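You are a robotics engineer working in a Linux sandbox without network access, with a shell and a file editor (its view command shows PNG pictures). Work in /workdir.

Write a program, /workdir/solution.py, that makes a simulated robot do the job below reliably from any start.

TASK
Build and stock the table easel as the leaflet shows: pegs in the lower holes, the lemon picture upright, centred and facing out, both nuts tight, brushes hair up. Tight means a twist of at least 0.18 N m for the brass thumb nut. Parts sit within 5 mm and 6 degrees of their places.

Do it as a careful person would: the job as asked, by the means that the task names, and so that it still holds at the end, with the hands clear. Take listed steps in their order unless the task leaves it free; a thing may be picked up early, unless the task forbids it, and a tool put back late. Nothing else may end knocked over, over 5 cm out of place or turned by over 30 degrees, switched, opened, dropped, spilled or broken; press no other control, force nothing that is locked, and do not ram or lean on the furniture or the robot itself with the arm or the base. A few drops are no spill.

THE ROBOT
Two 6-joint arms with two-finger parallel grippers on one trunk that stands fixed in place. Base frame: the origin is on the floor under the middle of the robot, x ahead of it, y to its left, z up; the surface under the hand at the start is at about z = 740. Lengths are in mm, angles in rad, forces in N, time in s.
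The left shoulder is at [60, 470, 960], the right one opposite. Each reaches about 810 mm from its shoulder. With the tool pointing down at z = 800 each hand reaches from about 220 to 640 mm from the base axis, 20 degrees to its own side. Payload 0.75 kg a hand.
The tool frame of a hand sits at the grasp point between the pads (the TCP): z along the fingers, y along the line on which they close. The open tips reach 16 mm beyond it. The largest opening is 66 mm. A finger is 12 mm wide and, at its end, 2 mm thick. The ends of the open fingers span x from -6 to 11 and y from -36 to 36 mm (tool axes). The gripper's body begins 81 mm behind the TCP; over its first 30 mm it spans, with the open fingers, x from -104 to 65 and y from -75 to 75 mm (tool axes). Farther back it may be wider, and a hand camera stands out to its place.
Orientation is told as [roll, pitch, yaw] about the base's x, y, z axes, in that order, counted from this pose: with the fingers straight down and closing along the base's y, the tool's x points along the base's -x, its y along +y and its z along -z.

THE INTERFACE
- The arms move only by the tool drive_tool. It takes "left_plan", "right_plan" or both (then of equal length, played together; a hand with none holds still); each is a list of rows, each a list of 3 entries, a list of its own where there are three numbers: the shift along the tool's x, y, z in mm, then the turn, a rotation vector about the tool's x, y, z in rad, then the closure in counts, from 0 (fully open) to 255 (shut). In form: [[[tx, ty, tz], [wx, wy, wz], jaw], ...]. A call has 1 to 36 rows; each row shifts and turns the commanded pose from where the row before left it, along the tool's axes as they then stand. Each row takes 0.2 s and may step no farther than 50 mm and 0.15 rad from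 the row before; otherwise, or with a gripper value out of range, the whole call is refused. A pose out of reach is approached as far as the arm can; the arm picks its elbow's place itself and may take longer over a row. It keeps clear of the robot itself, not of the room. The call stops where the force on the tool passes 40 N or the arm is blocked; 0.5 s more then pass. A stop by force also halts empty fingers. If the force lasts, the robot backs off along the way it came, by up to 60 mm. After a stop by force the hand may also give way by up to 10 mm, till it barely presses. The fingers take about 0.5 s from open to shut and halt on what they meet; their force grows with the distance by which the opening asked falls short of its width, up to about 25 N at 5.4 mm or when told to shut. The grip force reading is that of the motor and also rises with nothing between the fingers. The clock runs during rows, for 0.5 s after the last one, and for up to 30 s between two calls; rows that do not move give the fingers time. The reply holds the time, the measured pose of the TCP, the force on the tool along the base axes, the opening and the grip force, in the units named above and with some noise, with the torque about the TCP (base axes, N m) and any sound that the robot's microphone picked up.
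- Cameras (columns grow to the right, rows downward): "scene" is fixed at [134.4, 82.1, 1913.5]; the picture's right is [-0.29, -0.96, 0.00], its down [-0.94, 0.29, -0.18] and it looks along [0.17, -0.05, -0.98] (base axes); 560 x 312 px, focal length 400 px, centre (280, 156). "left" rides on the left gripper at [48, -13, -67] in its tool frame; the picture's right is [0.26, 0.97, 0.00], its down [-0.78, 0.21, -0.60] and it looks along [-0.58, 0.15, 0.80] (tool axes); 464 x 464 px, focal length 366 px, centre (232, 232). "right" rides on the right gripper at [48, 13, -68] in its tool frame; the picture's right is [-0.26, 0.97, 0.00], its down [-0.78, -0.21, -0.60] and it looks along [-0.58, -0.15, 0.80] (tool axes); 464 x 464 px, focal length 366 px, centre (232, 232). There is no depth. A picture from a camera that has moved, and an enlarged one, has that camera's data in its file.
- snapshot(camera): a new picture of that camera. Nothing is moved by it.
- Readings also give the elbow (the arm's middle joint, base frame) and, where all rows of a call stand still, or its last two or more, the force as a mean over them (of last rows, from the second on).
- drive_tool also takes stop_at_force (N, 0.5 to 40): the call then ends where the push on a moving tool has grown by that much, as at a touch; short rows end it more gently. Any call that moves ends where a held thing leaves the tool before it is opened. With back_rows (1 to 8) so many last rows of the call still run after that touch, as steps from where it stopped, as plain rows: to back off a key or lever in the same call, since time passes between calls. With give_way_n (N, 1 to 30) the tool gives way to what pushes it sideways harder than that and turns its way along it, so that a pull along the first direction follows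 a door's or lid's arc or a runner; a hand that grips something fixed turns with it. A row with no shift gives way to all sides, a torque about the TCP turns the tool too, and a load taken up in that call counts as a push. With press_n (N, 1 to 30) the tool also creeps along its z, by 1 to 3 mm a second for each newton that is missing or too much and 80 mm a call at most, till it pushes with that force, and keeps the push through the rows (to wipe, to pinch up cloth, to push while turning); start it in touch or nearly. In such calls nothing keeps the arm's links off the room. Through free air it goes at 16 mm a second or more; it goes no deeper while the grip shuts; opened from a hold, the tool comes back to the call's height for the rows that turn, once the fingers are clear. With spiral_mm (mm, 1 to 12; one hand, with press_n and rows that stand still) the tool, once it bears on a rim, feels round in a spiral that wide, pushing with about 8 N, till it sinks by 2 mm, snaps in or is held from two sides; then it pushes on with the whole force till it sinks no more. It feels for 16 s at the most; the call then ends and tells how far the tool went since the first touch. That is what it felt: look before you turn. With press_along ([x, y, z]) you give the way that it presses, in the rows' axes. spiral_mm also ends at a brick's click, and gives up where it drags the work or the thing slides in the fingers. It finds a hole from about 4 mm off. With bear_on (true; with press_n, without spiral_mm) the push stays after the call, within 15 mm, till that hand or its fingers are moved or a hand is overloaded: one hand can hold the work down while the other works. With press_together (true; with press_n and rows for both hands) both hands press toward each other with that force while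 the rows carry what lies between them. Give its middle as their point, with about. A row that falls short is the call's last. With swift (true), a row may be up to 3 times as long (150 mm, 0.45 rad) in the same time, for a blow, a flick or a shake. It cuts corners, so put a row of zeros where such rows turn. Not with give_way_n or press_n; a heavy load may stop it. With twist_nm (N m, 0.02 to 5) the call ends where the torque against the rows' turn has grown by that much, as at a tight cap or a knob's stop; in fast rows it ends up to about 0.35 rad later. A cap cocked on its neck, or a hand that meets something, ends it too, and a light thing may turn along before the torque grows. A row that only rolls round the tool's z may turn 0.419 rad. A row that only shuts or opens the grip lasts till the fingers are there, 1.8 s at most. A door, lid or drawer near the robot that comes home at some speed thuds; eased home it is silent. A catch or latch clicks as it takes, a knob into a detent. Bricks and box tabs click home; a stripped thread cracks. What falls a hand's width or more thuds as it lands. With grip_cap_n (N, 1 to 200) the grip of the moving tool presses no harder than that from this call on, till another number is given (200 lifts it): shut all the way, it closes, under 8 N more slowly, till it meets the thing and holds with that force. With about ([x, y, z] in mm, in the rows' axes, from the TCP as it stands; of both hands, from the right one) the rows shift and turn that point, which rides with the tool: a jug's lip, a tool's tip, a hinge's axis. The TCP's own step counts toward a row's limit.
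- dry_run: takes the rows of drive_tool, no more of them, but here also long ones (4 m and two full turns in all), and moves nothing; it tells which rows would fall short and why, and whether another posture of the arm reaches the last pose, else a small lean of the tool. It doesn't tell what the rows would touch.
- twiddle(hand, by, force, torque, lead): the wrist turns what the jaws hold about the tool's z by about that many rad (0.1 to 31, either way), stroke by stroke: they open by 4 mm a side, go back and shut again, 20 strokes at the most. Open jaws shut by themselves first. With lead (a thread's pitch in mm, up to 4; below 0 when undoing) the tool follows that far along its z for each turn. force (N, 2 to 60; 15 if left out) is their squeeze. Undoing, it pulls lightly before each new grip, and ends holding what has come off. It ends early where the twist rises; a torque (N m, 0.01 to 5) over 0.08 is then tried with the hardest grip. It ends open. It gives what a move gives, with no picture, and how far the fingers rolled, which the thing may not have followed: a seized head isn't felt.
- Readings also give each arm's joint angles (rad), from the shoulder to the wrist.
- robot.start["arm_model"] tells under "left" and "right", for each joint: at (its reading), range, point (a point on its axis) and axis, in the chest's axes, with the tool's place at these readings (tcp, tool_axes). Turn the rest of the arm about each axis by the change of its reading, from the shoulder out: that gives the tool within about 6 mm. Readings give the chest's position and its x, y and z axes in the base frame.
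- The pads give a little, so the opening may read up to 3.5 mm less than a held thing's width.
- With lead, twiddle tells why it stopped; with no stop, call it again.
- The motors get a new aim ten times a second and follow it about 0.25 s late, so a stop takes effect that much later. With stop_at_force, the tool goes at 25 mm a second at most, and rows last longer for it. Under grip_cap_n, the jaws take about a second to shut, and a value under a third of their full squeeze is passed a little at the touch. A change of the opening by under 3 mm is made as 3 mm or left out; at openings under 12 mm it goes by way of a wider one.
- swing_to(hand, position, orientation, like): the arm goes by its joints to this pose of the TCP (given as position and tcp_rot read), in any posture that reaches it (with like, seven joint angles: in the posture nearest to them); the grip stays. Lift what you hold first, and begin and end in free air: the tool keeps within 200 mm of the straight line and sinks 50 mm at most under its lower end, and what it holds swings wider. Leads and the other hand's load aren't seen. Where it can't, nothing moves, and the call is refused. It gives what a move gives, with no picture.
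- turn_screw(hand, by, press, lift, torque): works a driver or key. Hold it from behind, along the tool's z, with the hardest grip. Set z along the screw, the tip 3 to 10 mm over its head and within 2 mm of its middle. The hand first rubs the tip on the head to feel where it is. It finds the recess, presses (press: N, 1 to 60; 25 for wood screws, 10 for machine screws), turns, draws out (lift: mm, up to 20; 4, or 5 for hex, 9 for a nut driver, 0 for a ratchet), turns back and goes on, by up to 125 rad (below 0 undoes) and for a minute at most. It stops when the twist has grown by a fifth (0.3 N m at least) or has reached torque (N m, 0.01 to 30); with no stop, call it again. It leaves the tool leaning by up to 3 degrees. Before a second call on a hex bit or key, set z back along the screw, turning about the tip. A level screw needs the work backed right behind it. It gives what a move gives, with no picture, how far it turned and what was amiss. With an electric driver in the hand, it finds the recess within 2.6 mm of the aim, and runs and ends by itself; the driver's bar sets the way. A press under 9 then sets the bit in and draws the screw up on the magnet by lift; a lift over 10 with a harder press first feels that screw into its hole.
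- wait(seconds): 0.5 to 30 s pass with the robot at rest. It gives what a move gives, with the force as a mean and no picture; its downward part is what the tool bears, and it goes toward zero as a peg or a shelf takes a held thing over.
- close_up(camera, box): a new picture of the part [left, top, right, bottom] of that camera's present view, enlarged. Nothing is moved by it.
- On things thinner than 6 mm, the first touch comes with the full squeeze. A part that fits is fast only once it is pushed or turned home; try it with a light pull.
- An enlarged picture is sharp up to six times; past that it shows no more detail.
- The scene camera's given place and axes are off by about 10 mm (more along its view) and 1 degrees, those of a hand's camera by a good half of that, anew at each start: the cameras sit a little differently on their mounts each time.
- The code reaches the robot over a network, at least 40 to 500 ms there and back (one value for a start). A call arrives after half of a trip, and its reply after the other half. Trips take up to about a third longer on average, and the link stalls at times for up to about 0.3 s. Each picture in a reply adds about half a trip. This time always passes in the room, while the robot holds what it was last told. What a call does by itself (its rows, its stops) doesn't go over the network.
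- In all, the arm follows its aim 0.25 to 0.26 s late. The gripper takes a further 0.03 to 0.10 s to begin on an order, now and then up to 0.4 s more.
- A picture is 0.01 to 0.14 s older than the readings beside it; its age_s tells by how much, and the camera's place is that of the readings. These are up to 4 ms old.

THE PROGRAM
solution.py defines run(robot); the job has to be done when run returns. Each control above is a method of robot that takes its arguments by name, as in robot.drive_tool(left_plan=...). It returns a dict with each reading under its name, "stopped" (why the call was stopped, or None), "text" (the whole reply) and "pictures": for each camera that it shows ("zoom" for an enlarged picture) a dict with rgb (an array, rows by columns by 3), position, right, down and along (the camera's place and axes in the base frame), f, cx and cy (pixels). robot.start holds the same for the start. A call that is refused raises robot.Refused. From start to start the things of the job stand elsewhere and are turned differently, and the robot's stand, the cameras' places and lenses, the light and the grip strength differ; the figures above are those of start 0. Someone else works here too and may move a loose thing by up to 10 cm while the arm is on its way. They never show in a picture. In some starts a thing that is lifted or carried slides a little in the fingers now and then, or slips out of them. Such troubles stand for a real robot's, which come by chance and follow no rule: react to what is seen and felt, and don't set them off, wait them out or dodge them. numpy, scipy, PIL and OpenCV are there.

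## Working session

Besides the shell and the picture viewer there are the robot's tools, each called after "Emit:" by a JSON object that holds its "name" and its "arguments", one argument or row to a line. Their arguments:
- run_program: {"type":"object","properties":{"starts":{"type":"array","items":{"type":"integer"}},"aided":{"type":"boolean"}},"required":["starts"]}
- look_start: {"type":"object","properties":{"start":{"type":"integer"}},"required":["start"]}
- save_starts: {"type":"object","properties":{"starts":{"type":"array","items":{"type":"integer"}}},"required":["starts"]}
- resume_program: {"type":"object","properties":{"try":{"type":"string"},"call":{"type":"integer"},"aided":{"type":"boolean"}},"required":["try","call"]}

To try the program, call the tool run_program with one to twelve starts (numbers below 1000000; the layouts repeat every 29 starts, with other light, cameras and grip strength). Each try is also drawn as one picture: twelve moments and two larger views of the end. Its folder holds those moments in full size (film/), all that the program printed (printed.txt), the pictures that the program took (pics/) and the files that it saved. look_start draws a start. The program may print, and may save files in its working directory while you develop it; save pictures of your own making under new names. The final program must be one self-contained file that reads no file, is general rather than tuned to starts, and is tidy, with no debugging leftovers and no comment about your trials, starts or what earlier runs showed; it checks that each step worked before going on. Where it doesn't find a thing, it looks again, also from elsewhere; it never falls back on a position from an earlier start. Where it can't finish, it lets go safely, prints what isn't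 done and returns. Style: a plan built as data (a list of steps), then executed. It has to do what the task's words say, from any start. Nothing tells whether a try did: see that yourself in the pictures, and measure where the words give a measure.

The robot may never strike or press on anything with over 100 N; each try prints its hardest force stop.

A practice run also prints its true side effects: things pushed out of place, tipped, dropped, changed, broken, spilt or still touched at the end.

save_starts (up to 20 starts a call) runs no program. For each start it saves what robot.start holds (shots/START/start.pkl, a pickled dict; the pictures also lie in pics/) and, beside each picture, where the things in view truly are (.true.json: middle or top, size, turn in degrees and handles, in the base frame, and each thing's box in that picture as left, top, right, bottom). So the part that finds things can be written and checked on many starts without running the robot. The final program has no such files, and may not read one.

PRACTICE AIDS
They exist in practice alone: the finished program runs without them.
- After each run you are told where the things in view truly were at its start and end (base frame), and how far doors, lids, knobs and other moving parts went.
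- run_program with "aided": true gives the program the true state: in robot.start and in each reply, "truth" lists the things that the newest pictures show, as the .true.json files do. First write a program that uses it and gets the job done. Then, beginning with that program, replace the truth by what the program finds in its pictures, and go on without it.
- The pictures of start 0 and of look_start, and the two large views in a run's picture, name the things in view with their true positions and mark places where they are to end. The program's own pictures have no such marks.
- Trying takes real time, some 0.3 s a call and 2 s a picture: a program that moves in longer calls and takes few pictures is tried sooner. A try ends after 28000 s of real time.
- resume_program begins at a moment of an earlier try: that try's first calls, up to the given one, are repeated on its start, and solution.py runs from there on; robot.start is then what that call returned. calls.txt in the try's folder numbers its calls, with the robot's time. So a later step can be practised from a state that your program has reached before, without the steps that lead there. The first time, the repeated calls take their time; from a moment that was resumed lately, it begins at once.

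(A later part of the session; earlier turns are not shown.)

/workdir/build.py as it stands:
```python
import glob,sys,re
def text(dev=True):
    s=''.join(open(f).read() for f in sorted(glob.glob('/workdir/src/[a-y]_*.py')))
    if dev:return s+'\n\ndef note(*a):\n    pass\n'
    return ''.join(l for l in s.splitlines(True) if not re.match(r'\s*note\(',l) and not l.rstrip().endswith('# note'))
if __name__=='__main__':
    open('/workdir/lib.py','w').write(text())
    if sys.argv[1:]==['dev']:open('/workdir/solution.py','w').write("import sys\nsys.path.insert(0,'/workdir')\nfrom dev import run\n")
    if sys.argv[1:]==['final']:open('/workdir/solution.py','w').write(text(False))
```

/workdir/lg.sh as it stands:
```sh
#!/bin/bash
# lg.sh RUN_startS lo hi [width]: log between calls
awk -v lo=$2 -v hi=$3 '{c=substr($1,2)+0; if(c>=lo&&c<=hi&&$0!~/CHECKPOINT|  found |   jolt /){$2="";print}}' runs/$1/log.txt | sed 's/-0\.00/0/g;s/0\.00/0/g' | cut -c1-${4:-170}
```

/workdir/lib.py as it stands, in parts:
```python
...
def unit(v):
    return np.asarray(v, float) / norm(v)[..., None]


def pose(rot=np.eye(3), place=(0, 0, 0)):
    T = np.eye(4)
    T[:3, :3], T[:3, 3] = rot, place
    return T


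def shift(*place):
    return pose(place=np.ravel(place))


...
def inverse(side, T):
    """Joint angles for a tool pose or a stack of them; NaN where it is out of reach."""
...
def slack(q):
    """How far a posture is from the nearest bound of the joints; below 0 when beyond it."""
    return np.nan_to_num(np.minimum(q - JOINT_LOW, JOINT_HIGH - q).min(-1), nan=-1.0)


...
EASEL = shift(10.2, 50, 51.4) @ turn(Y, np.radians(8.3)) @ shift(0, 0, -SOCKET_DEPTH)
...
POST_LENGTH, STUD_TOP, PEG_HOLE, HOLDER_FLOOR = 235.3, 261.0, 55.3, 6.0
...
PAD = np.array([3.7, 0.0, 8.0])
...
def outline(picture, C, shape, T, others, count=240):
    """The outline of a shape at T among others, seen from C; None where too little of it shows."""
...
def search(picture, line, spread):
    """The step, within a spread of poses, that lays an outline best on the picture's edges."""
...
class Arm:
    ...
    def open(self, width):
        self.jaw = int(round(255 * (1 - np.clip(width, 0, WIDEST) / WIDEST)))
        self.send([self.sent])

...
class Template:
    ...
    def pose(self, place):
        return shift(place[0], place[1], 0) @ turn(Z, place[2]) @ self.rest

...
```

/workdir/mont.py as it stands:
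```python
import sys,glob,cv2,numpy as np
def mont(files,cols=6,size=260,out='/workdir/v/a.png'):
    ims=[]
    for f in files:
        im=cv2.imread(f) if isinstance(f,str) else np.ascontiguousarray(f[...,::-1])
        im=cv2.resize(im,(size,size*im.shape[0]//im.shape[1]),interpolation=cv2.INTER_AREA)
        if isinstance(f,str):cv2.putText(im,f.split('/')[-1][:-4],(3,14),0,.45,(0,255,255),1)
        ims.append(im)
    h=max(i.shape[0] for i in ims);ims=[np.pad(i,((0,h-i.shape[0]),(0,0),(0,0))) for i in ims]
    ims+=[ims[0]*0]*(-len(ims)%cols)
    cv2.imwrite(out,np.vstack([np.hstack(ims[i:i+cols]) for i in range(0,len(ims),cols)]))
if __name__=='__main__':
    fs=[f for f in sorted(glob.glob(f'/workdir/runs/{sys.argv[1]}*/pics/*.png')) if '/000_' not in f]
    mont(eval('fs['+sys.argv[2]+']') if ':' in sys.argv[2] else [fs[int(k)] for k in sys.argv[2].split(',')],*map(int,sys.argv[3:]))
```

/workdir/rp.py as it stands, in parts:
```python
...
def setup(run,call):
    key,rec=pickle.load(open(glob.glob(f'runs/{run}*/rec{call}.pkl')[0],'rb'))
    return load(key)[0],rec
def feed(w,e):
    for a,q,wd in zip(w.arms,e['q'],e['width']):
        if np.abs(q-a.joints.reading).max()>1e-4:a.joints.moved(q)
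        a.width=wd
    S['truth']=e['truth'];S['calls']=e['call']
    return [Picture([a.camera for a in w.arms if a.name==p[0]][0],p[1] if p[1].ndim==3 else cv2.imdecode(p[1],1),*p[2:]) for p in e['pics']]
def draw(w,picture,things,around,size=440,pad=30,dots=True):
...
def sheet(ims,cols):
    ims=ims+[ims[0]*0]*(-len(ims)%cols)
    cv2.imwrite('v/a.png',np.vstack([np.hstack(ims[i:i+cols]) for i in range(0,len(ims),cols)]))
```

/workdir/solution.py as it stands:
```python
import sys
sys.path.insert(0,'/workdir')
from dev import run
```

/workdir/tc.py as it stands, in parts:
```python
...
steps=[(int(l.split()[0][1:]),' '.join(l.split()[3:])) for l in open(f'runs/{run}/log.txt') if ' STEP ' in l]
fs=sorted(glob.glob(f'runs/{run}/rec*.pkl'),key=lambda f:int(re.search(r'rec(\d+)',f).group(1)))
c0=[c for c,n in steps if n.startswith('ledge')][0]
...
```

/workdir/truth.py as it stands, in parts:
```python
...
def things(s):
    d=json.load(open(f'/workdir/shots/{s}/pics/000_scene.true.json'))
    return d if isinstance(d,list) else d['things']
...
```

```bash
cd /workdir; ./lg.sh 042_start49 959 1100 200; cat rp.py; cat ov.py
```

```text
c959  STEP peg 1 Homing
c959  views 30 (1.26 1.27 1.28 1.33)
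c963  nudge sees [False False] [0.62 0.40 0.67 0.35] 15.39 (0.17 0.79 16.58 4.15 -13.39 -0.25)
c963  views 30 (0.99 1.00 1.09 1.09)
c967  nudge sees [False False] [0.69 0.87 0.80 0.24] 16.48 (0.07 0.30 17.67 4.15 -13.21 -0.21)
c968  views 30 (1.00 1.02 1.02 1.26)
c971  nudge sees [True True] [0.61 0.67 0.75 0.77] 14.21 (0.13 0.12 16.24 2.43 -17.43 -0.72)
c977  nudge sees [True True] [0.51 0.89 0.78 0.89] 10.51 (1.75 -0.10 13.53 -2.08 -21.15 -1.13)
c980  nudge left 0.86 from (477.45 136.53 807.18) to (490.04 134.95 820.28) (0.49 0.44 0.61 0 0 -0.01) (0.40 -0.20 -0.70)
c981  pushed (9.12 11.35 4.24) (-6.10 -2.10 -1.40)
c983  views 30 (1.35 1.38 1.42 1.44)
c987  nudge sees [False False] [0.66 0.90 0.80 0.45] 14.99 (0.23 1.43 15.85 5.55 -10.10 -0.15)
c987  views 30 (0.28 0.28 0.28 0.29)
c991  nudge sees [True True] [0.53 0.59 0.62 0.80] 9.02 (0.31 2.36 11.10 12.96 -11.99 -0.02)
c996  nudge sees [True True] [0.43 0.94 0.83 0.71] 9.45 (0.10 2.60 11.65 14.06 -11.46 0.11)
c999  nudge left 0.94 from (482.05 125.38 812.90) to (492.44 134.22 820.33) (-0.07 0 1.28 0 0 0) (-0.60 0.70 -0.50)
c1000  pushed (8.99 12.93 5.56) (-7.80 0.90 0.70)
c1002  views 30 (1.21 1.32 1.33 1.36)
c1006  nudge sees [False False] [0.65 0.92 0.80 0.17] 5.11 (1.10 -0.05 5.20 0 -4.00 -0.06)
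c1006  views 30 (1.25 1.25 1.32 1.33)
c1010  nudge sees [False False] [0.54 0.65 0.72 0.24] 5.28 (1.08 -0.08 5.37 0 -3.99 -0.02)
c1012  views 30 (1.17 1.27 1.32 1.35)
c1015  nudge sees [True True] [0.49 0.65 0.67 0.91] 8.42 (0.61 2.25 10.58 13.54 -11.82 -0.21)
c1021  nudge sees [True True] [0.75 0.40 0.86 0.94] 8.71 (-0.33 2.39 11.14 15.53 -11.04 -0.02)
c1022  nudge left 0.92 from (483.71 123.30 812.69) to (493.26 133.54 820.33) (0.86 -0.36 0.14 0 0 0) (-0.70 1.20 -0.50)
c1023  pushed (7.26 13.57 6.27) (-7.50 -0.50 -0.10)
c1025  views 30 (1.17 1.18 1.20 1.23)
c1029  nudge sees [False False] [0.74 0.97 0.87 0.40] 9.92 (1.12 -0.39 10.26 -1.24 -7.54 -0.10)
c1029  views 30 (1.17 1.20 1.27 1.29)
c1033  nudge sees [False False] [0.53 0.51 0.68 0.10] 9.90 (1.13 -0.42 10.25 -1.24 -7.54 -0.10)
c1035  views 30 (1.18 1.18 1.21 1.22)
c1038  nudge sees [True True] [0.60 0.62 0.61 0.83] 8.87 (0.28 2.48 11.01 14.24 -10.89 0.09)
c1038  TROUBLE the peg 1 does not go to its place
c1039  views 30 (1.17 1.24 1.32 1.38)
c1042  nudge sees [False False] [0.73 0.93 0.97 0.34] 4.93 (1.11 0.01 5.01 -0.01 -4.07 -0.10)
c1042  views 30 (1.17 1.19 1.26 1.26)
c1046  nudge sees [True True] [0.54 0.95 0.68 0.70] 8.19 (0.96 2.60 10.42 13.76 -12.12 -0.29)
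c1050  nudge sees [True True] [0.54 0.40 0.75 0.74] 10.19 (1.01 1.22 12.50 14.47 -11.76 -0.22)
c1051  nudge left 0.80 from (483.57 122.70 813.67) to (494.40 133.38 820.30) (0.15 0.60 -0.08 0 0 0) (-1.10 0.10 -0.70)
c1052  pushed (8.75 13.49 3.38) (-4.40 -4.20 0.30)
c1054  views 30 (1.11 1.28 1.33 1.35)
c1058  nudge sees [False False] [0.57 0.65 0.82 0.26] 5.00 (1.07 0.04 5.08 -0.01 -4.01 0.04)
c1058  views 30 (1.13 1.17 1.18 1.20)
c1062  nudge sees [False False] [0.72 0.94 0.73 0.44] 5.08 (1.07 -0.01 5.16 -0.01 -4.08 -0.05)
c1064  views 30 (1.15 1.24 1.24 1.27)
c1067  nudge sees [False False] [0.47 0.82 0.82 0.11] 5.09 (1.04 0.04 5.17 -0.01 -4.11 0.01)
c1068  views 30 (1.16 1.21 1.22 1.22)
c1072  nudge sees [- True] [0.51 0.67 0.67 0.63] -11.87 (-1.20 0.79 -11.31 3.76 7.31 -0.09)
c1072  truth [] [] []
c1073  STEP peg 2 Homing
c1073  views 30 (1.13 1.15 1.16 1.19)
c1077  nudge sees [False False] [0.50 0.89 0.76 0.19] 5.05 (1.53 0.10 5.17 -0.01 -4.14 -0.16)
c1077  views 30 (1.25 1.28 1.30 1.31)
c1081  nudge sees [True True] [0.56 0.93 0.79 0.88] 13.60 (0.29 -0.04 15.16 -1.00 -15.32 -0.20)
c1086  nudge sees [True False] [0.72 0.45 0.74 0.50] 12.91 (0.82 0.75 14.78 1.87 -16.59 -0.07)
c1087  nudge left 0.97 from (475.16 270.09 810.43) to (489.65 271.54 820.73) (-0.43 -0.66 -0.79 0 0 0) (0.10 -1.90 -0.60)
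c1088  pushed (1.93 6.16 2.98) (-5.90 -0.10 1.30)
c1090  views 30 (1.21 1.22 1.29 1.40)
c1094  nudge sees [True True] [0.31 0.25 0.18 0.79] 2.52 (2.10 3.48 4.07 11.04 -10.28 -0.46)
c1094  truth [] [] []
c1095  STEP canvas Centring
c1095  views 30 (1.03 1.04 1.12 1.12)
c1097  nudge sees [False] [0.72 0.40 0.40 0.11 0.39] 1.69 (1.00 -2.08 -0.91 -0.24 0.47 0.11)
c1097  views 30 (0.98 1.06 1.08 1.11)
c1099  nudge sees [True] [0.54 0.82 0.40 0.70 0.66] 0.27 (0.64 -0.73 -2.00 -0.60 2.75 -0.07)
c1099  truth [] [] []
c1100  STEP green pot Fitting
c1100  take green pot right 1.68 lean 0 open 59.50 pad (0 0 32.00) along (-0.49 0.59 -0.64) fitted
import os,sys;os.environ['NOOV']='1'
from harness import *
import harness
S['log']=sys.stdout
def setup(run,call):
    key,rec=pickle.load(open(glob.glob(f'runs/{run}*/rec{call}.pkl')[0],'rb'))
    return load(key)[0],rec
def feed(w,e):
    for a,q,wd in zip(w.arms,e['q'],e['width']):
        if np.abs(q-a.joints.reading).max()>1e-4:a.joints.moved(q)
        a.width=wd
    S['truth']=e['truth'];S['calls']=e['call']
    return [Picture([a.camera for a in w.arms if a.name==p[0]][0],p[1] if p[1].ndim==3 else cv2.imdecode(p[1],1),*p[2:]) for p in e['pics']]
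def draw(w,picture,things,around,size=440,pad=30,dots=True):
    px=picture.pixels(move(inv(picture.camera.T)@around.T,around.shape.points));c=(px.min(0)+px.max(0))/2;h=min(np.ptp(px,axis=0).max()/2+pad,190)
    k=size/2/h;M=np.array([[k,0,size/2-k*c[0]],[0,k,size/2-k*c[1]]])
    im=cv2.warpAffine((255*(picture.rgb[...,::-1]/255)**.65).astype(np.uint8),M,(size,size),flags=cv2.INTER_CUBIC)
    for t in things if dots else ():
        line=outline(picture,picture.camera.T,t.shape,t.T,w.backdrop([t]))
        if line is None:continue
        e,cl=find_edges(picture,line,3)
        for p,ee,cc in zip(line.pixels[::2],e[::2],cl[::2]):
            cv2.circle(im,tuple(np.rint((M@np.r_[p,1])*8).astype(int)),9,(0,255,0) if cc>.3 and abs(ee)<2*line.grain else (255,0,0) if cc>.3 else (0,0,255),-1,cv2.LINE_AA,3)
    cv2.putText(im,str(S['calls']),(4,16),0,.5,(0,255,255));return im
def sheet(ims,cols):
    ims=ims+[ims[0]*0]*(-len(ims)%cols)
    cv2.imwrite('v/a.png',np.vstack([np.hstack(ims[i:i+cols]) for i in range(0,len(ims),cols)]))
import sys,glob
from mont import mont
fs=sorted(glob.glob(f'/workdir/runs/{sys.argv[1]}*/ov_*.jpg'))
num=lambda f:int(f[-8:-4]);a=sys.argv[2]
if ':' in a:
    lo,hi,*st=map(int,a.split(':'));fs=[f for f in fs if lo<=num(f)<=hi][::st[0] if st else 1]
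else:fs=[min(fs,key=lambda f:abs(num(f)-int(k))) for k in a.split(',')]
mont(fs,*map(int,sys.argv[3:]))
```

```bash
cd /workdir; cat src/c_vision.py src/d_belief.py
```

```text
# ---------------------------------------------------------------- fitting models to pictures

def tone(rgb):
    """Brightness and two hues, all as logarithms, so that a camera's gains only shift them."""
    level = np.log(np.asarray(rgb, np.float32) + 12)
    red, green, blue = np.moveaxis(level, -1, 0)
    return np.stack([level.mean(-1) * 0.6, red - green, (red + green) / 2 - blue], -1)


class Picture:
    """An image with its lens and the camera that took it."""

    def __init__(self, camera, rgb, focal, centre):
        self.camera, self.rgb, self.focal, self.centre = camera, rgb, focal, np.array(centre) - 0.5
        self.size = np.array(rgb.shape[1::-1])
        self.blurred = {}

    def pixels(self, points):
        return points[..., :2] / np.maximum(points[..., 2:], 1e-3) * self.focal + self.centre

    def rays(self, pixels):
        return unit(np.c_[(pixels - self.centre) / self.focal, np.ones(len(pixels))])

    def holds(self, pixels, margin=0):
        return ((pixels > margin) & (pixels < self.size - 1 - margin)).all(-1)

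    def sample(self, pixels, blur=1):
        if blur not in self.blurred:
            self.blurred[blur] = cv2.GaussianBlur(self.rgb.astype(np.float32), (0, 0), 0.8 * blur)
        pixels = pixels.astype(np.float32)
        return cv2.remap(self.blurred[blur], pixels[..., 0], pixels[..., 1], cv2.INTER_LINEAR,
                         borderMode=cv2.BORDER_REPLICATE)


IN_HOLE = -0.5


def cast(origin, rays, placed):
    """Depth, paint, shade and index of the placed shape that each ray meets first."""
    depth, shades = np.full(len(rays), 1e6), np.full(len(rays), np.nan)
    paint, who = np.zeros(len(rays), int), np.full(len(rays), -1)
    for k, (shape, T) in enumerate(placed):
        middle = move(T, shape.middle) - origin
        near = np.flatnonzero(middle @ middle - (rays @ middle) ** 2 < shape.radius ** 2)
        if not len(near):
            continue
        start, along = (origin - T[:3, 3]) @ T[:3, :3], rays[near] @ T[:3, :3]
        for solid in shape.solids:
            middle = solid.middle - start
            close = middle @ middle - (along @ middle) ** 2 < solid.radius ** 2
            if not close.any():
                continue
            entry, leave, face = solid.span(start, along[close])
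            shade = 0.2 * (solid.normals[face] @ T[2, :3] - 1)
            for hole in solid.holes:
                first, last, _ = hole.span(start, along[close])
                through = (first <= entry + 0.01) & (last > entry)
                entry, shade = np.where(through, last, entry), np.where(through, IN_HOLE, shade)
            met = (entry < leave - 0.01) & (entry > 0) & (entry < depth[near[close]])
            i = near[close][met]
            depth[i], paint[i], shades[i], who[i] = entry[met], PAINTS[solid.colour], shade[met], k
    return depth, paint, shades, who


@dataclass
class Outline:
    """Points on a shape's visible edges: where they should show, how they move with its pose, and by how
    many pixels they may be off."""
    pixels: np.ndarray
    across: np.ndarray
    contrast: np.ndarray
    slopes: np.ndarray
    grain: float
    outward: np.ndarray = None

    @property
    def weight(self):
        """What each point counts for, since neighbours err together."""
        return min(30 / len(self.pixels), 0.5) / self.grain ** 2

    def weights(self, trust):
        """The same as a matrix, for points trusted that much, allowing that the shape looks swollen or shrunk."""
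        each = self.weight * trust
        common = each * self.outward
        return np.diag(each) - np.outer(common, common) / (common @ self.outward + (1.5 * self.grain) ** -2)


def outline(picture, C, shape, T, others, count=240):
    """The outline of a shape at T among others, seen from C; None where too little of it shows."""
    local = inv(C) @ T
    eye, edges = inv(local)[:3, 3], []
    for solid in shape.solids:
        facing = np.sum((eye - solid.edges[:, :1]) * solid.faces, 2) > 0
        edges.append(solid.edges[(facing[:, 0] != facing[:, 1]) | (facing.all(1) & solid.sharp)])
        edges += [hole.edges[hole.sharp] for hole in solid.holes]
    edges = np.vstack(edges)
    if not len(edges):
        return None
    lengths = norm(edges[:, 1] - edges[:, 0])
    run = (np.arange(8 * count) + 0.5) / (8 * count) * lengths.sum()
    ends = np.cumsum(lengths)
    k = np.searchsorted(ends, run)
    along = (edges[k, 1] - edges[k, 0]) / lengths[k, None]
    points = edges[k, 1] - along * (ends[k] - run)[:, None]
    seen = move(local, points)
    pixels = picture.pixels(seen)
    tangent = picture.pixels(move(local, points + 0.1 * along)) - pixels
    i = np.flatnonzero((seen[:, 2] > 15) & picture.holds(pixels, 4) & (norm(tangent) * seen[:, 2] > 0.025 * picture.focal))
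    i = i[np.sort(np.unique(np.floor(pixels[i] / 2) @ (1, 4096), return_index=True)[1])]
    if len(i) < 10:
        return None
    i = i[np.unique(np.linspace(0, len(i) - 1, 2 * count).astype(int))]
    points, seen, pixels, across = points[i], seen[i], pixels[i], unit(tangent[i])[:, ::-1] * (1, -1)
    rays = picture.rays(np.vstack([pixels - 1.2 * across, pixels + 1.2 * across])) @ C[:3, :3].T
    depth, paint, shade, who = (a.reshape(2, -1) for a in cast(C[:3, 3], rays, [(shape, T)] + others))
    beyond = (depth - norm(seen)) / (1.5 + 6 * norm(seen) / picture.focal) / np.where(who == 0, 1 if shape.symmetry else 3, 1)
    contrast = np.diff(TONES[paint] + shade[..., None] * X, axis=0)[0]
    contrast[(paint == PAINTS['brass']).any(0) & (norm(contrast) > 0.07)] = np.nan
    keep = ((beyond.min(0) > -1) & (np.abs(beyond).min(0) < 1) & (who == 0).any(0)
            & ~(norm(contrast) < 0.07) & (paint != PAINTS['black']).all(0))
    if keep.sum() < 10:
        return None
    pull = np.c_[across, -np.sum(across * seen[:, :2], 1) / seen[:, 2]] * picture.focal / seen[:, 2:] @ local[:3, :3]
    return Outline(pixels[keep], across[keep], unit(contrast[keep]), np.c_[pull, np.cross(points, pull)][keep],
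                   np.hypot(0.4, shape.roughness * picture.focal / np.median(seen[keep, 2])),
                   np.diff(1.0 * (who == 0), axis=0)[0, keep])


def responses(picture, line, reach, step=1):
    """Across each point of an outline: how well the picture shows its contrast there, and any contrast."""
    offsets = step * np.arange(-reach - 1, reach + 2)[None, :, None] * line.across[:, None]
    sideways = 1.5 * step * line.across[:, None, ::-1] * (1, -1)
    profile = sum(picture.sample(line.pixels[:, None] + offsets + k * sideways, step) for k in (-1, 0, 1)) / 3
    tones = tone(profile)
    change = (tones[:, 2:] - tones[:, :-2]) / 2
    match = np.sum(change * line.contrast[:, None], 2)
    score = np.where(np.isnan(match), 0.7 * norm(change), np.maximum(match, 0) ** 2 / (norm(change) + 1e-6))
    return score, norm(profile[:, 2:] - profile[:, :-2])


def find_edges(picture, line, reach):
    """How many pixels off each point its edge is found, and how clearly."""
    score, raw = responses(picture, line, reach)
    offsets, rows = np.arange(-reach, reach + 1), np.arange(len(score))
    inner, peaks = score[:, 1:-1], np.zeros_like(score)
    peaks[:, 1:-1] = inner * ((inner >= score[:, :-2]) & (inner > score[:, 2:]))
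    k = (np.sqrt(np.minimum(peaks, 0.12)) * np.exp(-0.5 * (offsets / (0.8 * reach)) ** 2)).argmax(1)
    clarity = np.clip((peaks[rows, k] - 0.008) / 0.025, 0, 1)
    k = np.clip(k, 2, len(offsets) - 3)
    k = k + np.stack([raw[rows, k - 1], raw[rows, k], raw[rows, k + 1]]).argmax(0) - 1
    a, b, c = raw[rows, k - 1], raw[rows, k], raw[rows, k + 1]
    return offsets[k] + np.clip((a - c) / (2 * np.minimum(a - 2 * b + c, -1e-6)), -1, 1), clarity


DRAWS = np.random.default_rng(0).standard_normal((2400, 6))


def search(picture, line, spread):
    """The step, within a spread of poses, that lays an outline best on the picture's edges."""
    thin = slice(None, None, len(line.pixels) // 120 + 1)
    line = Outline(line.pixels[thin], line.across[thin], line.contrast[thin], line.slopes[thin], line.grain)
    J, prior = line.slopes, np.linalg.inv(spread)
    sway = np.sqrt(np.sum(J @ spread * J, 1).max())
    if sway < 1.2:
        return np.zeros(6)
    step = int(sway / 10) + 1
    reach = int(3.5 * sway / step) + 4
    score = np.minimum(responses(picture, line, reach, step)[0] / 0.05, 1)
    steps = DRAWS @ np.linalg.cholesky(spread).T * np.linspace(0, 1.5, len(DRAWS))[:, None] ** 0.3
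    for width in np.geomspace(max(sway / step / 2.5, 1), 0.7, 4):
        smooth = gaussian_filter1d(score, width, axis=1) * (1 + width / 1.5) ** 0.7
        at = np.clip(np.rint(steps @ J.T / step).astype(int) + reach, 0, 2 * reach)
        merit = 40 * smooth[np.arange(len(J)), at].mean(1) - 0.5 * np.sum(steps @ prior * steps, 1)
        best = steps[np.argsort(-merit)[:24]]
        narrower = np.linalg.inv(prior + 3 * J.T @ J / len(J) / (width * step) ** 2)
        steps = np.vstack([best, np.repeat(best, 50, 0) + DRAWS[:1200] @ np.linalg.cholesky(narrower).T * 0.7])
    return best[0]


@dataclass
class Fit:
    """A pose found in a picture, the share of its outline's points that were seen there, and what that tells."""
    T: np.ndarray
    quality: float
    count: int
    information: np.ndarray


def fit(picture, C, shape, T, others, spread, sought=None):
    """Fits a shape, believed to be at T with that covariance, to a picture; None if it doesn't show."""
    line = outline(picture, C, shape, T, others)
    if line is None:
        return None
    prior, step = np.linalg.inv(spread), search(picture, line, spread if sought is None else sought)
    for reach in (5, 4, 3):
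        line = outline(picture, C, shape, nudge(T, step), others)
        if line is None:
            return None
        error, clarity = find_edges(picture, line, reach)
        J, more = line.slopes, np.zeros(6)
        for width in np.linspace(reach / 2, max(reach / 4, 1.5 * line.grain), 4):
            pull = J.T @ line.weights(clarity / (1 + ((error - J @ more) / width) ** 2) ** 2)
            information = pull @ J
            more = np.linalg.solve(information + prior, pull @ error - prior @ step)
        step = step + more
        if reach < 5 and np.abs(J @ more).max() < 0.4:
            break
    good = (clarity > 0.3) & (np.abs(error - J @ more) < 2 * line.grain)
    ways = (line.across @ np.array([np.cos(np.arange(12) * np.pi / 12), np.sin(np.arange(12) * np.pi / 12)])) ** 4
    worst = ((good @ ways + 3 * good.mean()) / (ways.sum(0) + 3)).min()
    return Fit(nudge(T, step), (good.mean() + worst) / 2, len(good), information)


# ---------------------------------------------------------------- what is believed of the world

class Filter:
    """The joint covariance of all small errors. Its members keep the best guesses themselves."""
    SIZE = 180

    def __init__(self):
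        self.P, self.members, self.used = np.zeros((self.SIZE, self.SIZE)), [], 0

    def enrol(self, member, count):
        member.slot = slice(self.used, self.used + count)
        self.used += count
        self.members.append(member)

    def reset(self, slot, covariance):
        self.P[slot], self.P[:, slot] = 0, 0
        self.P[slot, slot] = covariance

    def state(self):
        return self.P.copy(), [vars(member).copy() for member in self.members]

    def restore(self, state):
        self.P = state[0].copy()
        for member, saved in zip(self.members, state[1]):
            vars(member).update(saved)

    def spread(self, G):
        return G @ self.P @ G.T + np.diag([0.04] * 3 + [0.0004] * 3) ** 2

    def correct(self, G, step):
        change = self.P @ G.T @ np.linalg.solve(self.spread(G), step)
        for member in self.members:
            member.absorb(change[member.slot])

    def narrowed(self, G, information):
        link = self.P @ G.T
        P = self.P - link @ np.linalg.solve(np.eye(6) + information @ self.spread(G), information) @ link.T
        return (P + P.T) / 2


class Frame:
    """A pose that is known roughly, in the base frame or riding on a parent."""

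    def __init__(self, belief, name):
        self.belief, self.name, self.parent, self.local = belief, name, None, None
        belief.enrol(self, 6)

    @property
    def T(self):
        if self.local is None:
            raise Trouble(f'the {self.name} has been lost from sight')
        return self.local if self.parent is None else self.parent.T @ self.local

    def absorb(self, change):
        if self.local is not None:
            self.local = nudge(self.local, change)

    def slopes(self):
        """Its twist in the base frame for each error that the filter holds."""
        J = np.zeros((6, Filter.SIZE)) if self.parent is None else self.parent.slopes()
        J[:, self.slot] = adjoint(self.T)
        return J

    def covariance(self, sigmas, pivot):
        """That of shifts and turns along the axes of a pivot, told in its own axes."""
        A = adjoint(inv(self.T) @ pivot)
        return A @ np.diag(np.square(sigmas)) @ A.T

    def put(self, T, sigmas, parent=None, pivot=None):
        self.parent, self.local = parent, T if parent is None else inv(parent.T) @ T
        self.belief.reset(self.slot, self.covariance(sigmas, shift(T[:3, 3]) if pivot is None else pivot))


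def doubt(shifted, turned_by):
    return np.array([shifted] * 3 + [turned_by] * 3)


def flat_doubt(shifted, turned_by):
    return np.array([shifted, shifted, 0.15, 0.001, 0.001, turned_by])


def relative(frame, to):
    """How the filter's errors move a frame, in its own axes, as seen from another."""
    return adjoint(inv(frame.T)) @ (frame.slopes() - to.slopes())


class Thing(Frame):
    """A thing of the job or near it; until it is found it has no pose."""

    def __init__(self, belief, name, kind):
        super().__init__(belief, name)
        self.kind, self.shape, self.handled, self.play, self.quality = kind, SHAPES[kind], False, None, None
        self.last_seen, self.last_up, self.turned = None, Z, 0.0

    def loosen(self, share=1.0):
        """Allows that it has moved by a share of its play."""
        play = self.covariance(doubt(2, 0.012), shift(self.middle)) if self.play is None else self.play
        self.belief.P[self.slot, self.slot] += share ** 2 * play

    def lose(self):
        self.last_seen, self.last_up, self.parent, self.local = self.middle, self.T[2, :3], None, None

    @property
    def found(self):
        return self.local is not None and (not isinstance(self.parent, Thing) or self.parent.found)

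    @property
    def middle(self):
        return move(self.T, self.shape.middle)


class Joints:
    """An arm's true angles: the readings plus a fixed error, one that drifts with posture, and rounding."""
    FIXED, DRIFT, ROUNDING = np.array([0.02, 0.01, 0.012, 0.045, 0.03, 0.04]), 0.0018, 0.0005

    def __init__(self, belief, side, reading):
        self.belief, self.side, self.reading, self.errors = belief, side, reading, np.zeros((3, 6))
        belief.enrol(self, 18)
        belief.reset(self.slot, np.diag(np.r_[self.FIXED, [self.DRIFT] * 6, [self.ROUNDING] * 6] ** 2))

    @property
    def q(self):
        return self.reading + self.errors.sum(0)

    @property
    def T(self):
        return forward(self.side, self.q)

    def absorb(self, change):
        self.errors = self.errors + change.reshape(3, 6)

    def slopes(self):
        J = np.zeros((6, Filter.SIZE))
        J[:, self.slot] = np.tile(screws(self.side, self.q), 3)
        return J

    def moved(self, reading):
        kept = np.exp(-norm(reading - self.reading) / 0.6)
        keep, P = np.repeat([1, kept, 0], 6), self.belief.P
        P[self.slot] *= keep[:, None]
        P[:, self.slot] *= keep
        P[self.slot, self.slot] += np.diag(np.repeat([0, self.DRIFT, self.ROUNDING], 6) ** 2 * (1 - keep ** 2))
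        self.reading, self.errors = reading, self.errors * keep.reshape(3, 6)
```

```bash
cd /workdir; python3 ov.py 042_start49 970,971,976,977,991,996,1015,1021,1081,1086,1093,1094 4 400
```

```text
(no output)
```

View /workdir/v/a.png

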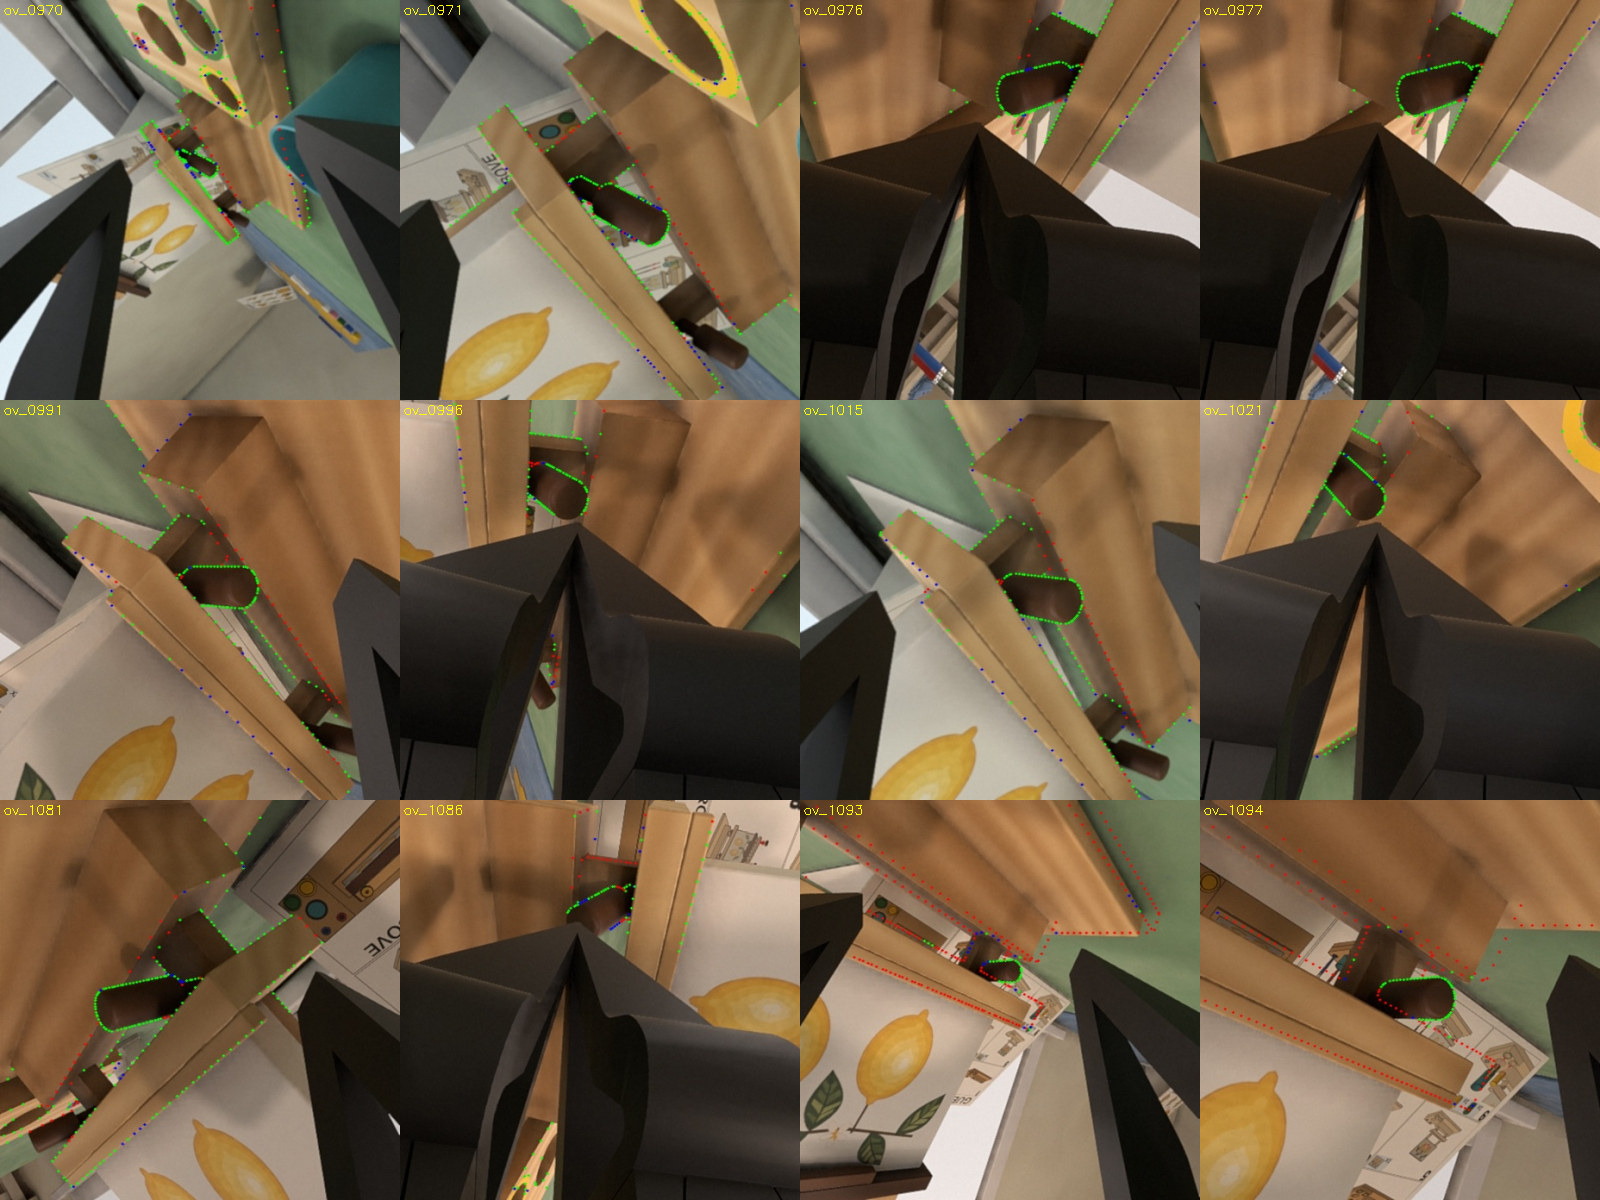

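```bash
cd /workdir; cat > pegtrack.py <<'E'
import sys,re
from rp import *
lib.note=lambda *a:None
run=sys.argv[1];lo,hi=int(sys.argv[2]),int(sys.argv[3])
fs=sorted(int(re.search(r'rec(\d+)',f).group(1)) for f in glob.glob(f'runs/{run}/rec*.pkl'))
ims=[]
for c in fs:
    if not lo<=c<=hi:continue
    w,rec=setup(run,c);best=[]
    for e in rec:
        for p in feed(w,e):
            for n in('peg 1','peg 2'):
                t=w[n];l=outline(p,p.camera.T,t.shape,t.T,[(x.shape,x.T) for x in w.things.values() if x.found and x is not t and x.parent is not None and x.name not in('peg 1','peg 2') or x.name=='base'])
                if l is not None and len(l.pixels)>25:
                    v=abs(unit(t.middle-p.camera.T[:3,3])@t.T[:3,2])
                    if v<0.85:
                        im=draw(w,p,[t],t,200,pad=14);cv2.putText(im,n,(60,16),0,.5,(0,255,255));best.append((len(l.pixels),e['call'],n,im))
    print(c,[(b[0],b[1],b[2][-1]) for b in best][:14])
    keep={}
    for b in sorted(best,key=lambda b:b[0]):keep[(b[1]//25,b[2])]=b
    ims+=[keep[k][3] for k in sorted(keep)]
sheet(ims[:40],8)
E
OMP_NUM_THREADS=1 timeout 200 python3 pegtrack.py 042_start49 390 950
```

```text
395 []
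401 []
427 []
441 []
482 []
495 []
532 []
557 []
573 []
602 []
773 []
785 []
811 []Traceback (most recent call last):
  File "/workdir/pegtrack.py", line 22, in <module>
    sheet(ims[:40],8)
    ~~~~~^^^^^^^^^^^^
  File "/workdir/rp.py", line 26, in sheet
    ims=ims+[ims[0]*0]*(-len(ims)%cols)
             ~~~^^^
IndexError: list index out of range
```

View /workdir/v/a.png

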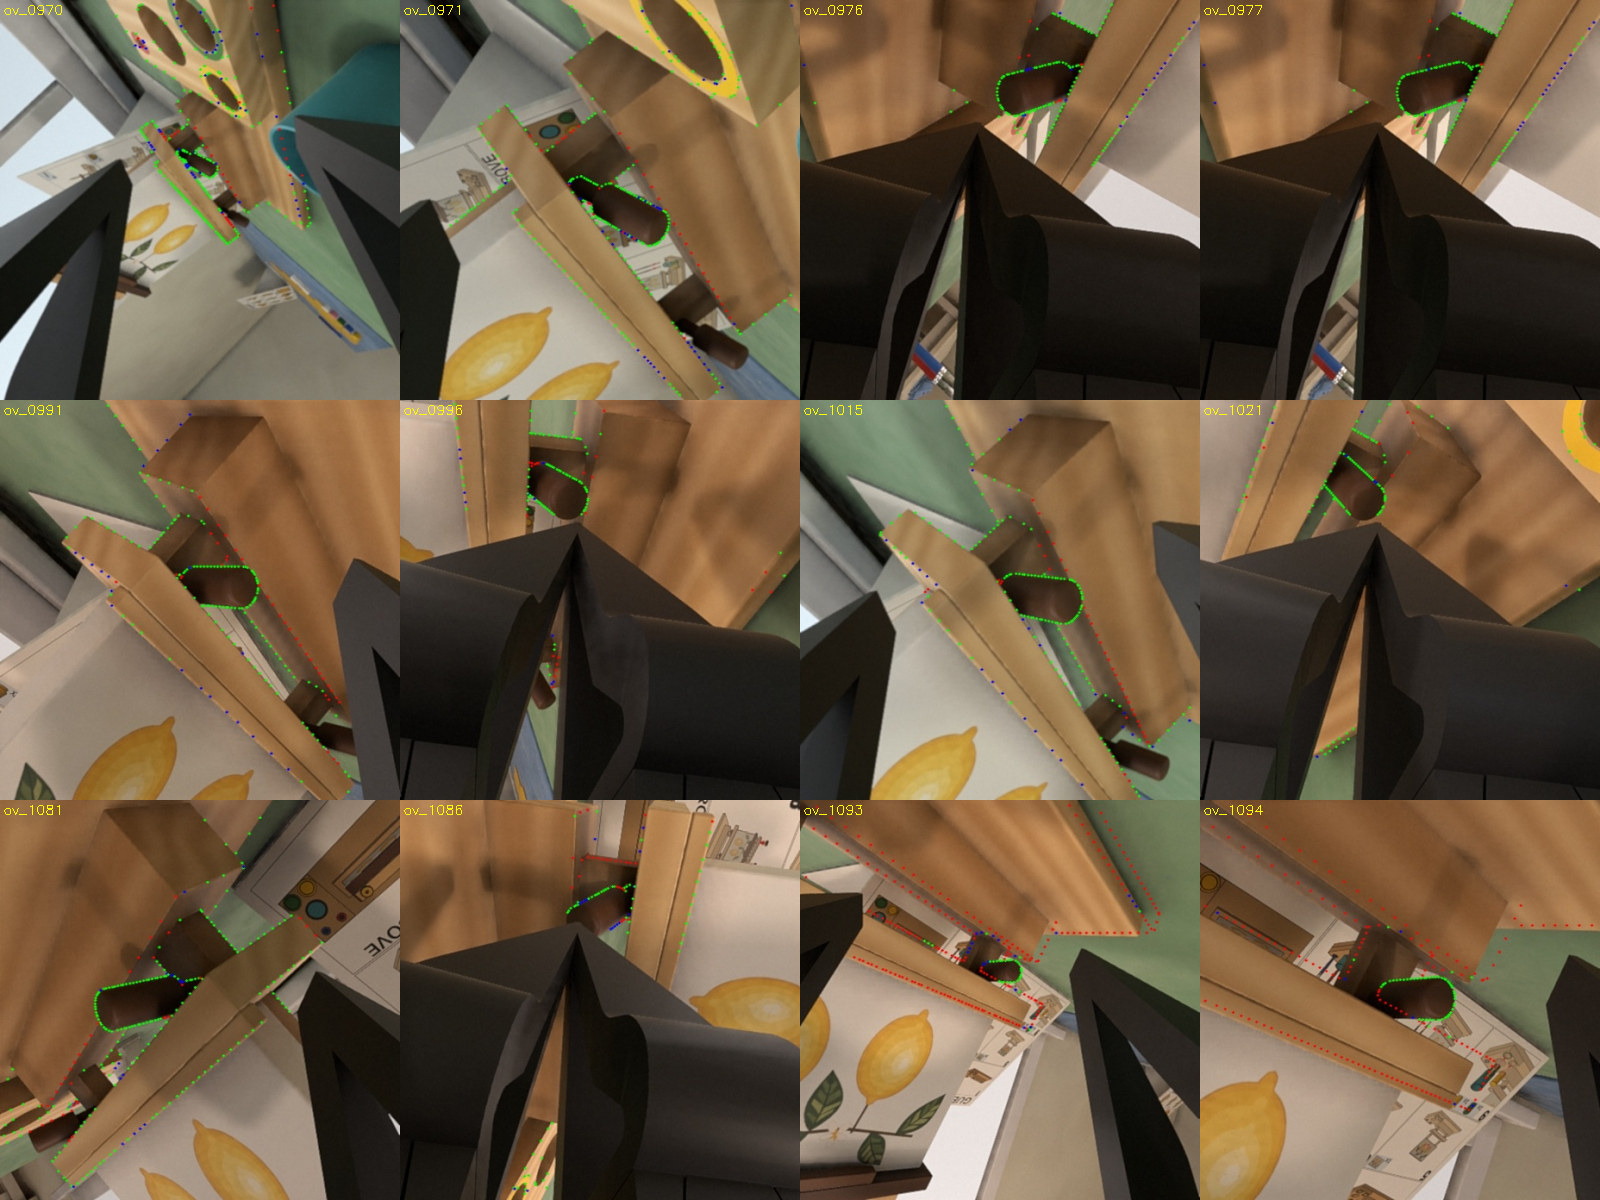

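```bash
cd /workdir; ls runs/042_start49/film | tr '\n' ' '; python3 -c "
from PIL import Image;import glob
print([Image.open(f).size for f in sorted(glob.glob('runs/042_start49/film/*'))][:14])"; grep -h "CHECKPOINT" runs/042_start49/log.txt | awk '{printf "%s:%s ",$4,$5}'; echo; ./lg.sh 042_start49 602 960 150 | grep -v "see \|piece" | awk 'NR%3==1' | head -40
```

```text
00_0s.png 01_69s.png 02_126s.png 03_276s.png 04_427s.png 05_660s.png 06_910s.png 07_1124s.png 08_1385s.png 09_1903s.png 10_2343s.png 11_2747s.png [(640, 400), (640, 400), (640, 400), (640, 400), (640, 400), (640, 400), (640, 400), (640, 400), (640, 400), (640, 400), (640, 400), (640, 400)]
0:t=232.0 0:t=247.9 0:t=262.3 1:t=309.5 1:t=337.9 2:t=392.2 2:t=418.7 3:t=527.1 3:t=558.1 4:t=600.0 4:t=635.4 5:t=710.4 5:t=747.1 6:t=798.1 7:t=811.3 7:t=867.7 7:t=895.0 8:t=952.8 8:t=975.9 9:t=1033.5 9:t=1085.2 9:t=1119.5 10:t=1177.8 11:t=1681.9 11:t=1705.3 12:t=1755.3 13:t=2227.9 14:t=2495.8 15:t=2540.4 16:t=2551.0 16:t=2584.9 17:t=2689.0 17:t=2709.4 
c602  STEP nut 1 Tightening
c617  stroke 5.46 1.70 1.70 (-1.56 0.47 0.57) (-0.19 -2.28 2.63) 0.10
c634  stroke 4.56 6.80 1.70 (-1.27 1.29 -0.57) (1.00 -1.09 2.56) 0.01
c650  stroke 3.70 11.90 1.70 (0.38 -1.25 -0.25) (1.95 -1.27 1.59) 0.05
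c665  stroke 2.81 17.00 1.70 (0.53 0.47 -0.01) (-0.23 -1.94 3.24) 0.16
c680  stroke 1.95 22.10 1.70 (-0.72 0.81 -0.21) (-0.50 -2.33 2.68) 0.14
c695  stroke 1.24 27.20 1.70 (0.71 1.87 -0.09) (0.06 -2.73 1.50) -0.01
c721  stroke 0.61 32.30 1.70 (0.45 -0.83 -0.09) (0.83 -0.48 0.93) 0
c747  stroke 0.07 37.40 1.70 (0.68 1.77 -0.35) (4.54 4.51 -6.42) 0.18
c767  stroke 0.11 40.80 0.85 (-0.64 -1.73 -0.26) (1.26 5.23 -2.54) 0.17
c773  take nut 2 left 2.44 lean 0 open 53.50 pad (0 0 13.00) along (0.28 -0.76 -0.59) fitted
c781  at (0.31 0.59 0.10 0 0 0)
c788  views 30 (0.41 1.30 1.30 1.31)
c795  watch lift 12.2 miss 1.83 (1.23 -1.36 0.01 -0.20 0.48 -0.03) [0.89 0.57 0.70 0.40] ++
c802  watch lift 11.6 miss 1.02 (-0.61 -0.82 0 -0.47 -0.62 -0.16) [0.92 0.57 0.68 0.40] ++
c810  truth [] [] []
c820  stroke 6.21 0 2.00 (0.94 1.46 0.25) (1.75 1.04 -1.26) -0.09
c839  stroke 5.24 6.00 2.00 (-0.68 1.94 -0.40) (0.85 2.07 -0.44) 0.10
c856  stroke 4.36 12.00 2.00 (1.09 -0.96 1.51) (0.94 0.56 -0.99) 0.11
c871  stroke 3.40 18.00 2.00 (0.62 0.08 -0.50) (1.32 0.87 0.08) 0.06
c886  stroke 2.35 24.00 2.00 (0.26 -0.90 0.52) (1.24 0.72 -1.05) 0.13
c901  stroke 1.28 30 2.00 (0.32 1.28 -0.38) (1.24 -0.87 -0.58) 0.06
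c929  stroke 0.33 36.00 2.00 (-0.06 0.10 -0.43) (0.56 -0.07 0.64) 0.11
c953  stroke 0.04 40.40 1.60 (-0.24 -0.51 -1.76) (3.44 5.48 -3.97) 0.07
c959  views 30 (1.26 1.27 1.28 1.33)
```

```bash
cd /workdir; python3 build.py; cat > t_peg.py <<'E'
from lib import *
np.set_printoptions(precision=2,suppress=True,linewidth=200)
for bx,by in [(464,50),(464,-50),(464,150),(514,0),(514,100),(514,200),(564,50),(564,150),(564,200),(590,50)]:
    E=shift(bx,by,740)@EASEL
    for y in (-70,70):
        out=[]
        for side in (1,-1):
            s=''
            for roll in (0,np.pi):
                for a in range(-10,61,10):
                    al=np.radians(a);along=np.array([np.cos(al),0,-np.sin(al)]);cl=Y*np.cos(roll)
                    R=np.c_[np.cross(cl,along),cl,along]
                    T=np.array([E@pose(R,np.array([-38-d,y,PEG_HOLE])-R@PAD) for d in (0,14,45)])
                    sl=slack(inverse(side,T)).min()
                    s+='#' if sl>.15 else '+' if sl>.02 else '.'
                s+=' '
            out.append(s)
        print(bx,by,y,out)
print(np.c_[np.cross(Y,X),Y,X])
E
python3 t_peg.py
```

```text
464 50 -70 ['######## +####### ', '.+###### .+###### ']
464 50 70 ['.+###### ######## ', '........ ........ ']
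464 -50 -70 ['..++++.. ...+++.. ', '######## ######## ']
464 -50 70 ['######## ######## ', '..++++.. ...+++.. ']
464 150 -70 ['+####### ######## ', '........ ........ ']
464 150 70 ['...+#### ######## ', '........ ........ ']
514 0 -70 ['.++###+. .++####. ', '+####### +####### ']
514 0 70 ['######## ######## ', '........ ........ ']
514 100 -70 ['######## ######## ', '........ ........ ']
514 100 70 ['..+##### ######## ', '........ ........ ']
514 200 -70 ['++###### ######## ', '........ ........ ']
514 200 70 ['...+#++# #####++# ', '........ ........ ']
564 50 -70 ['++#####. ++#####+ ', '...++... ...++... ']
564 50 70 ['+####### ######## ', '........ ........ ']
564 150 -70 ['######## ######## ', '........ ........ ']
564 150 70 ['..+##+## #####+## ', '........ ........ ']
564 200 -70 ['+####### ######## ', '........ ........ ']
564 200 70 ['...+#++# #####++# ', '........ ........ ']
590 50 -70 ['.+####+. .++###+. ', '........ ........ ']
590 50 70 ['+####### ######## ', '........ ........ ']
[[ 0.  0.  1.]
 [ 0.  1.  0.]
 [-1.  0.  0.]]
```

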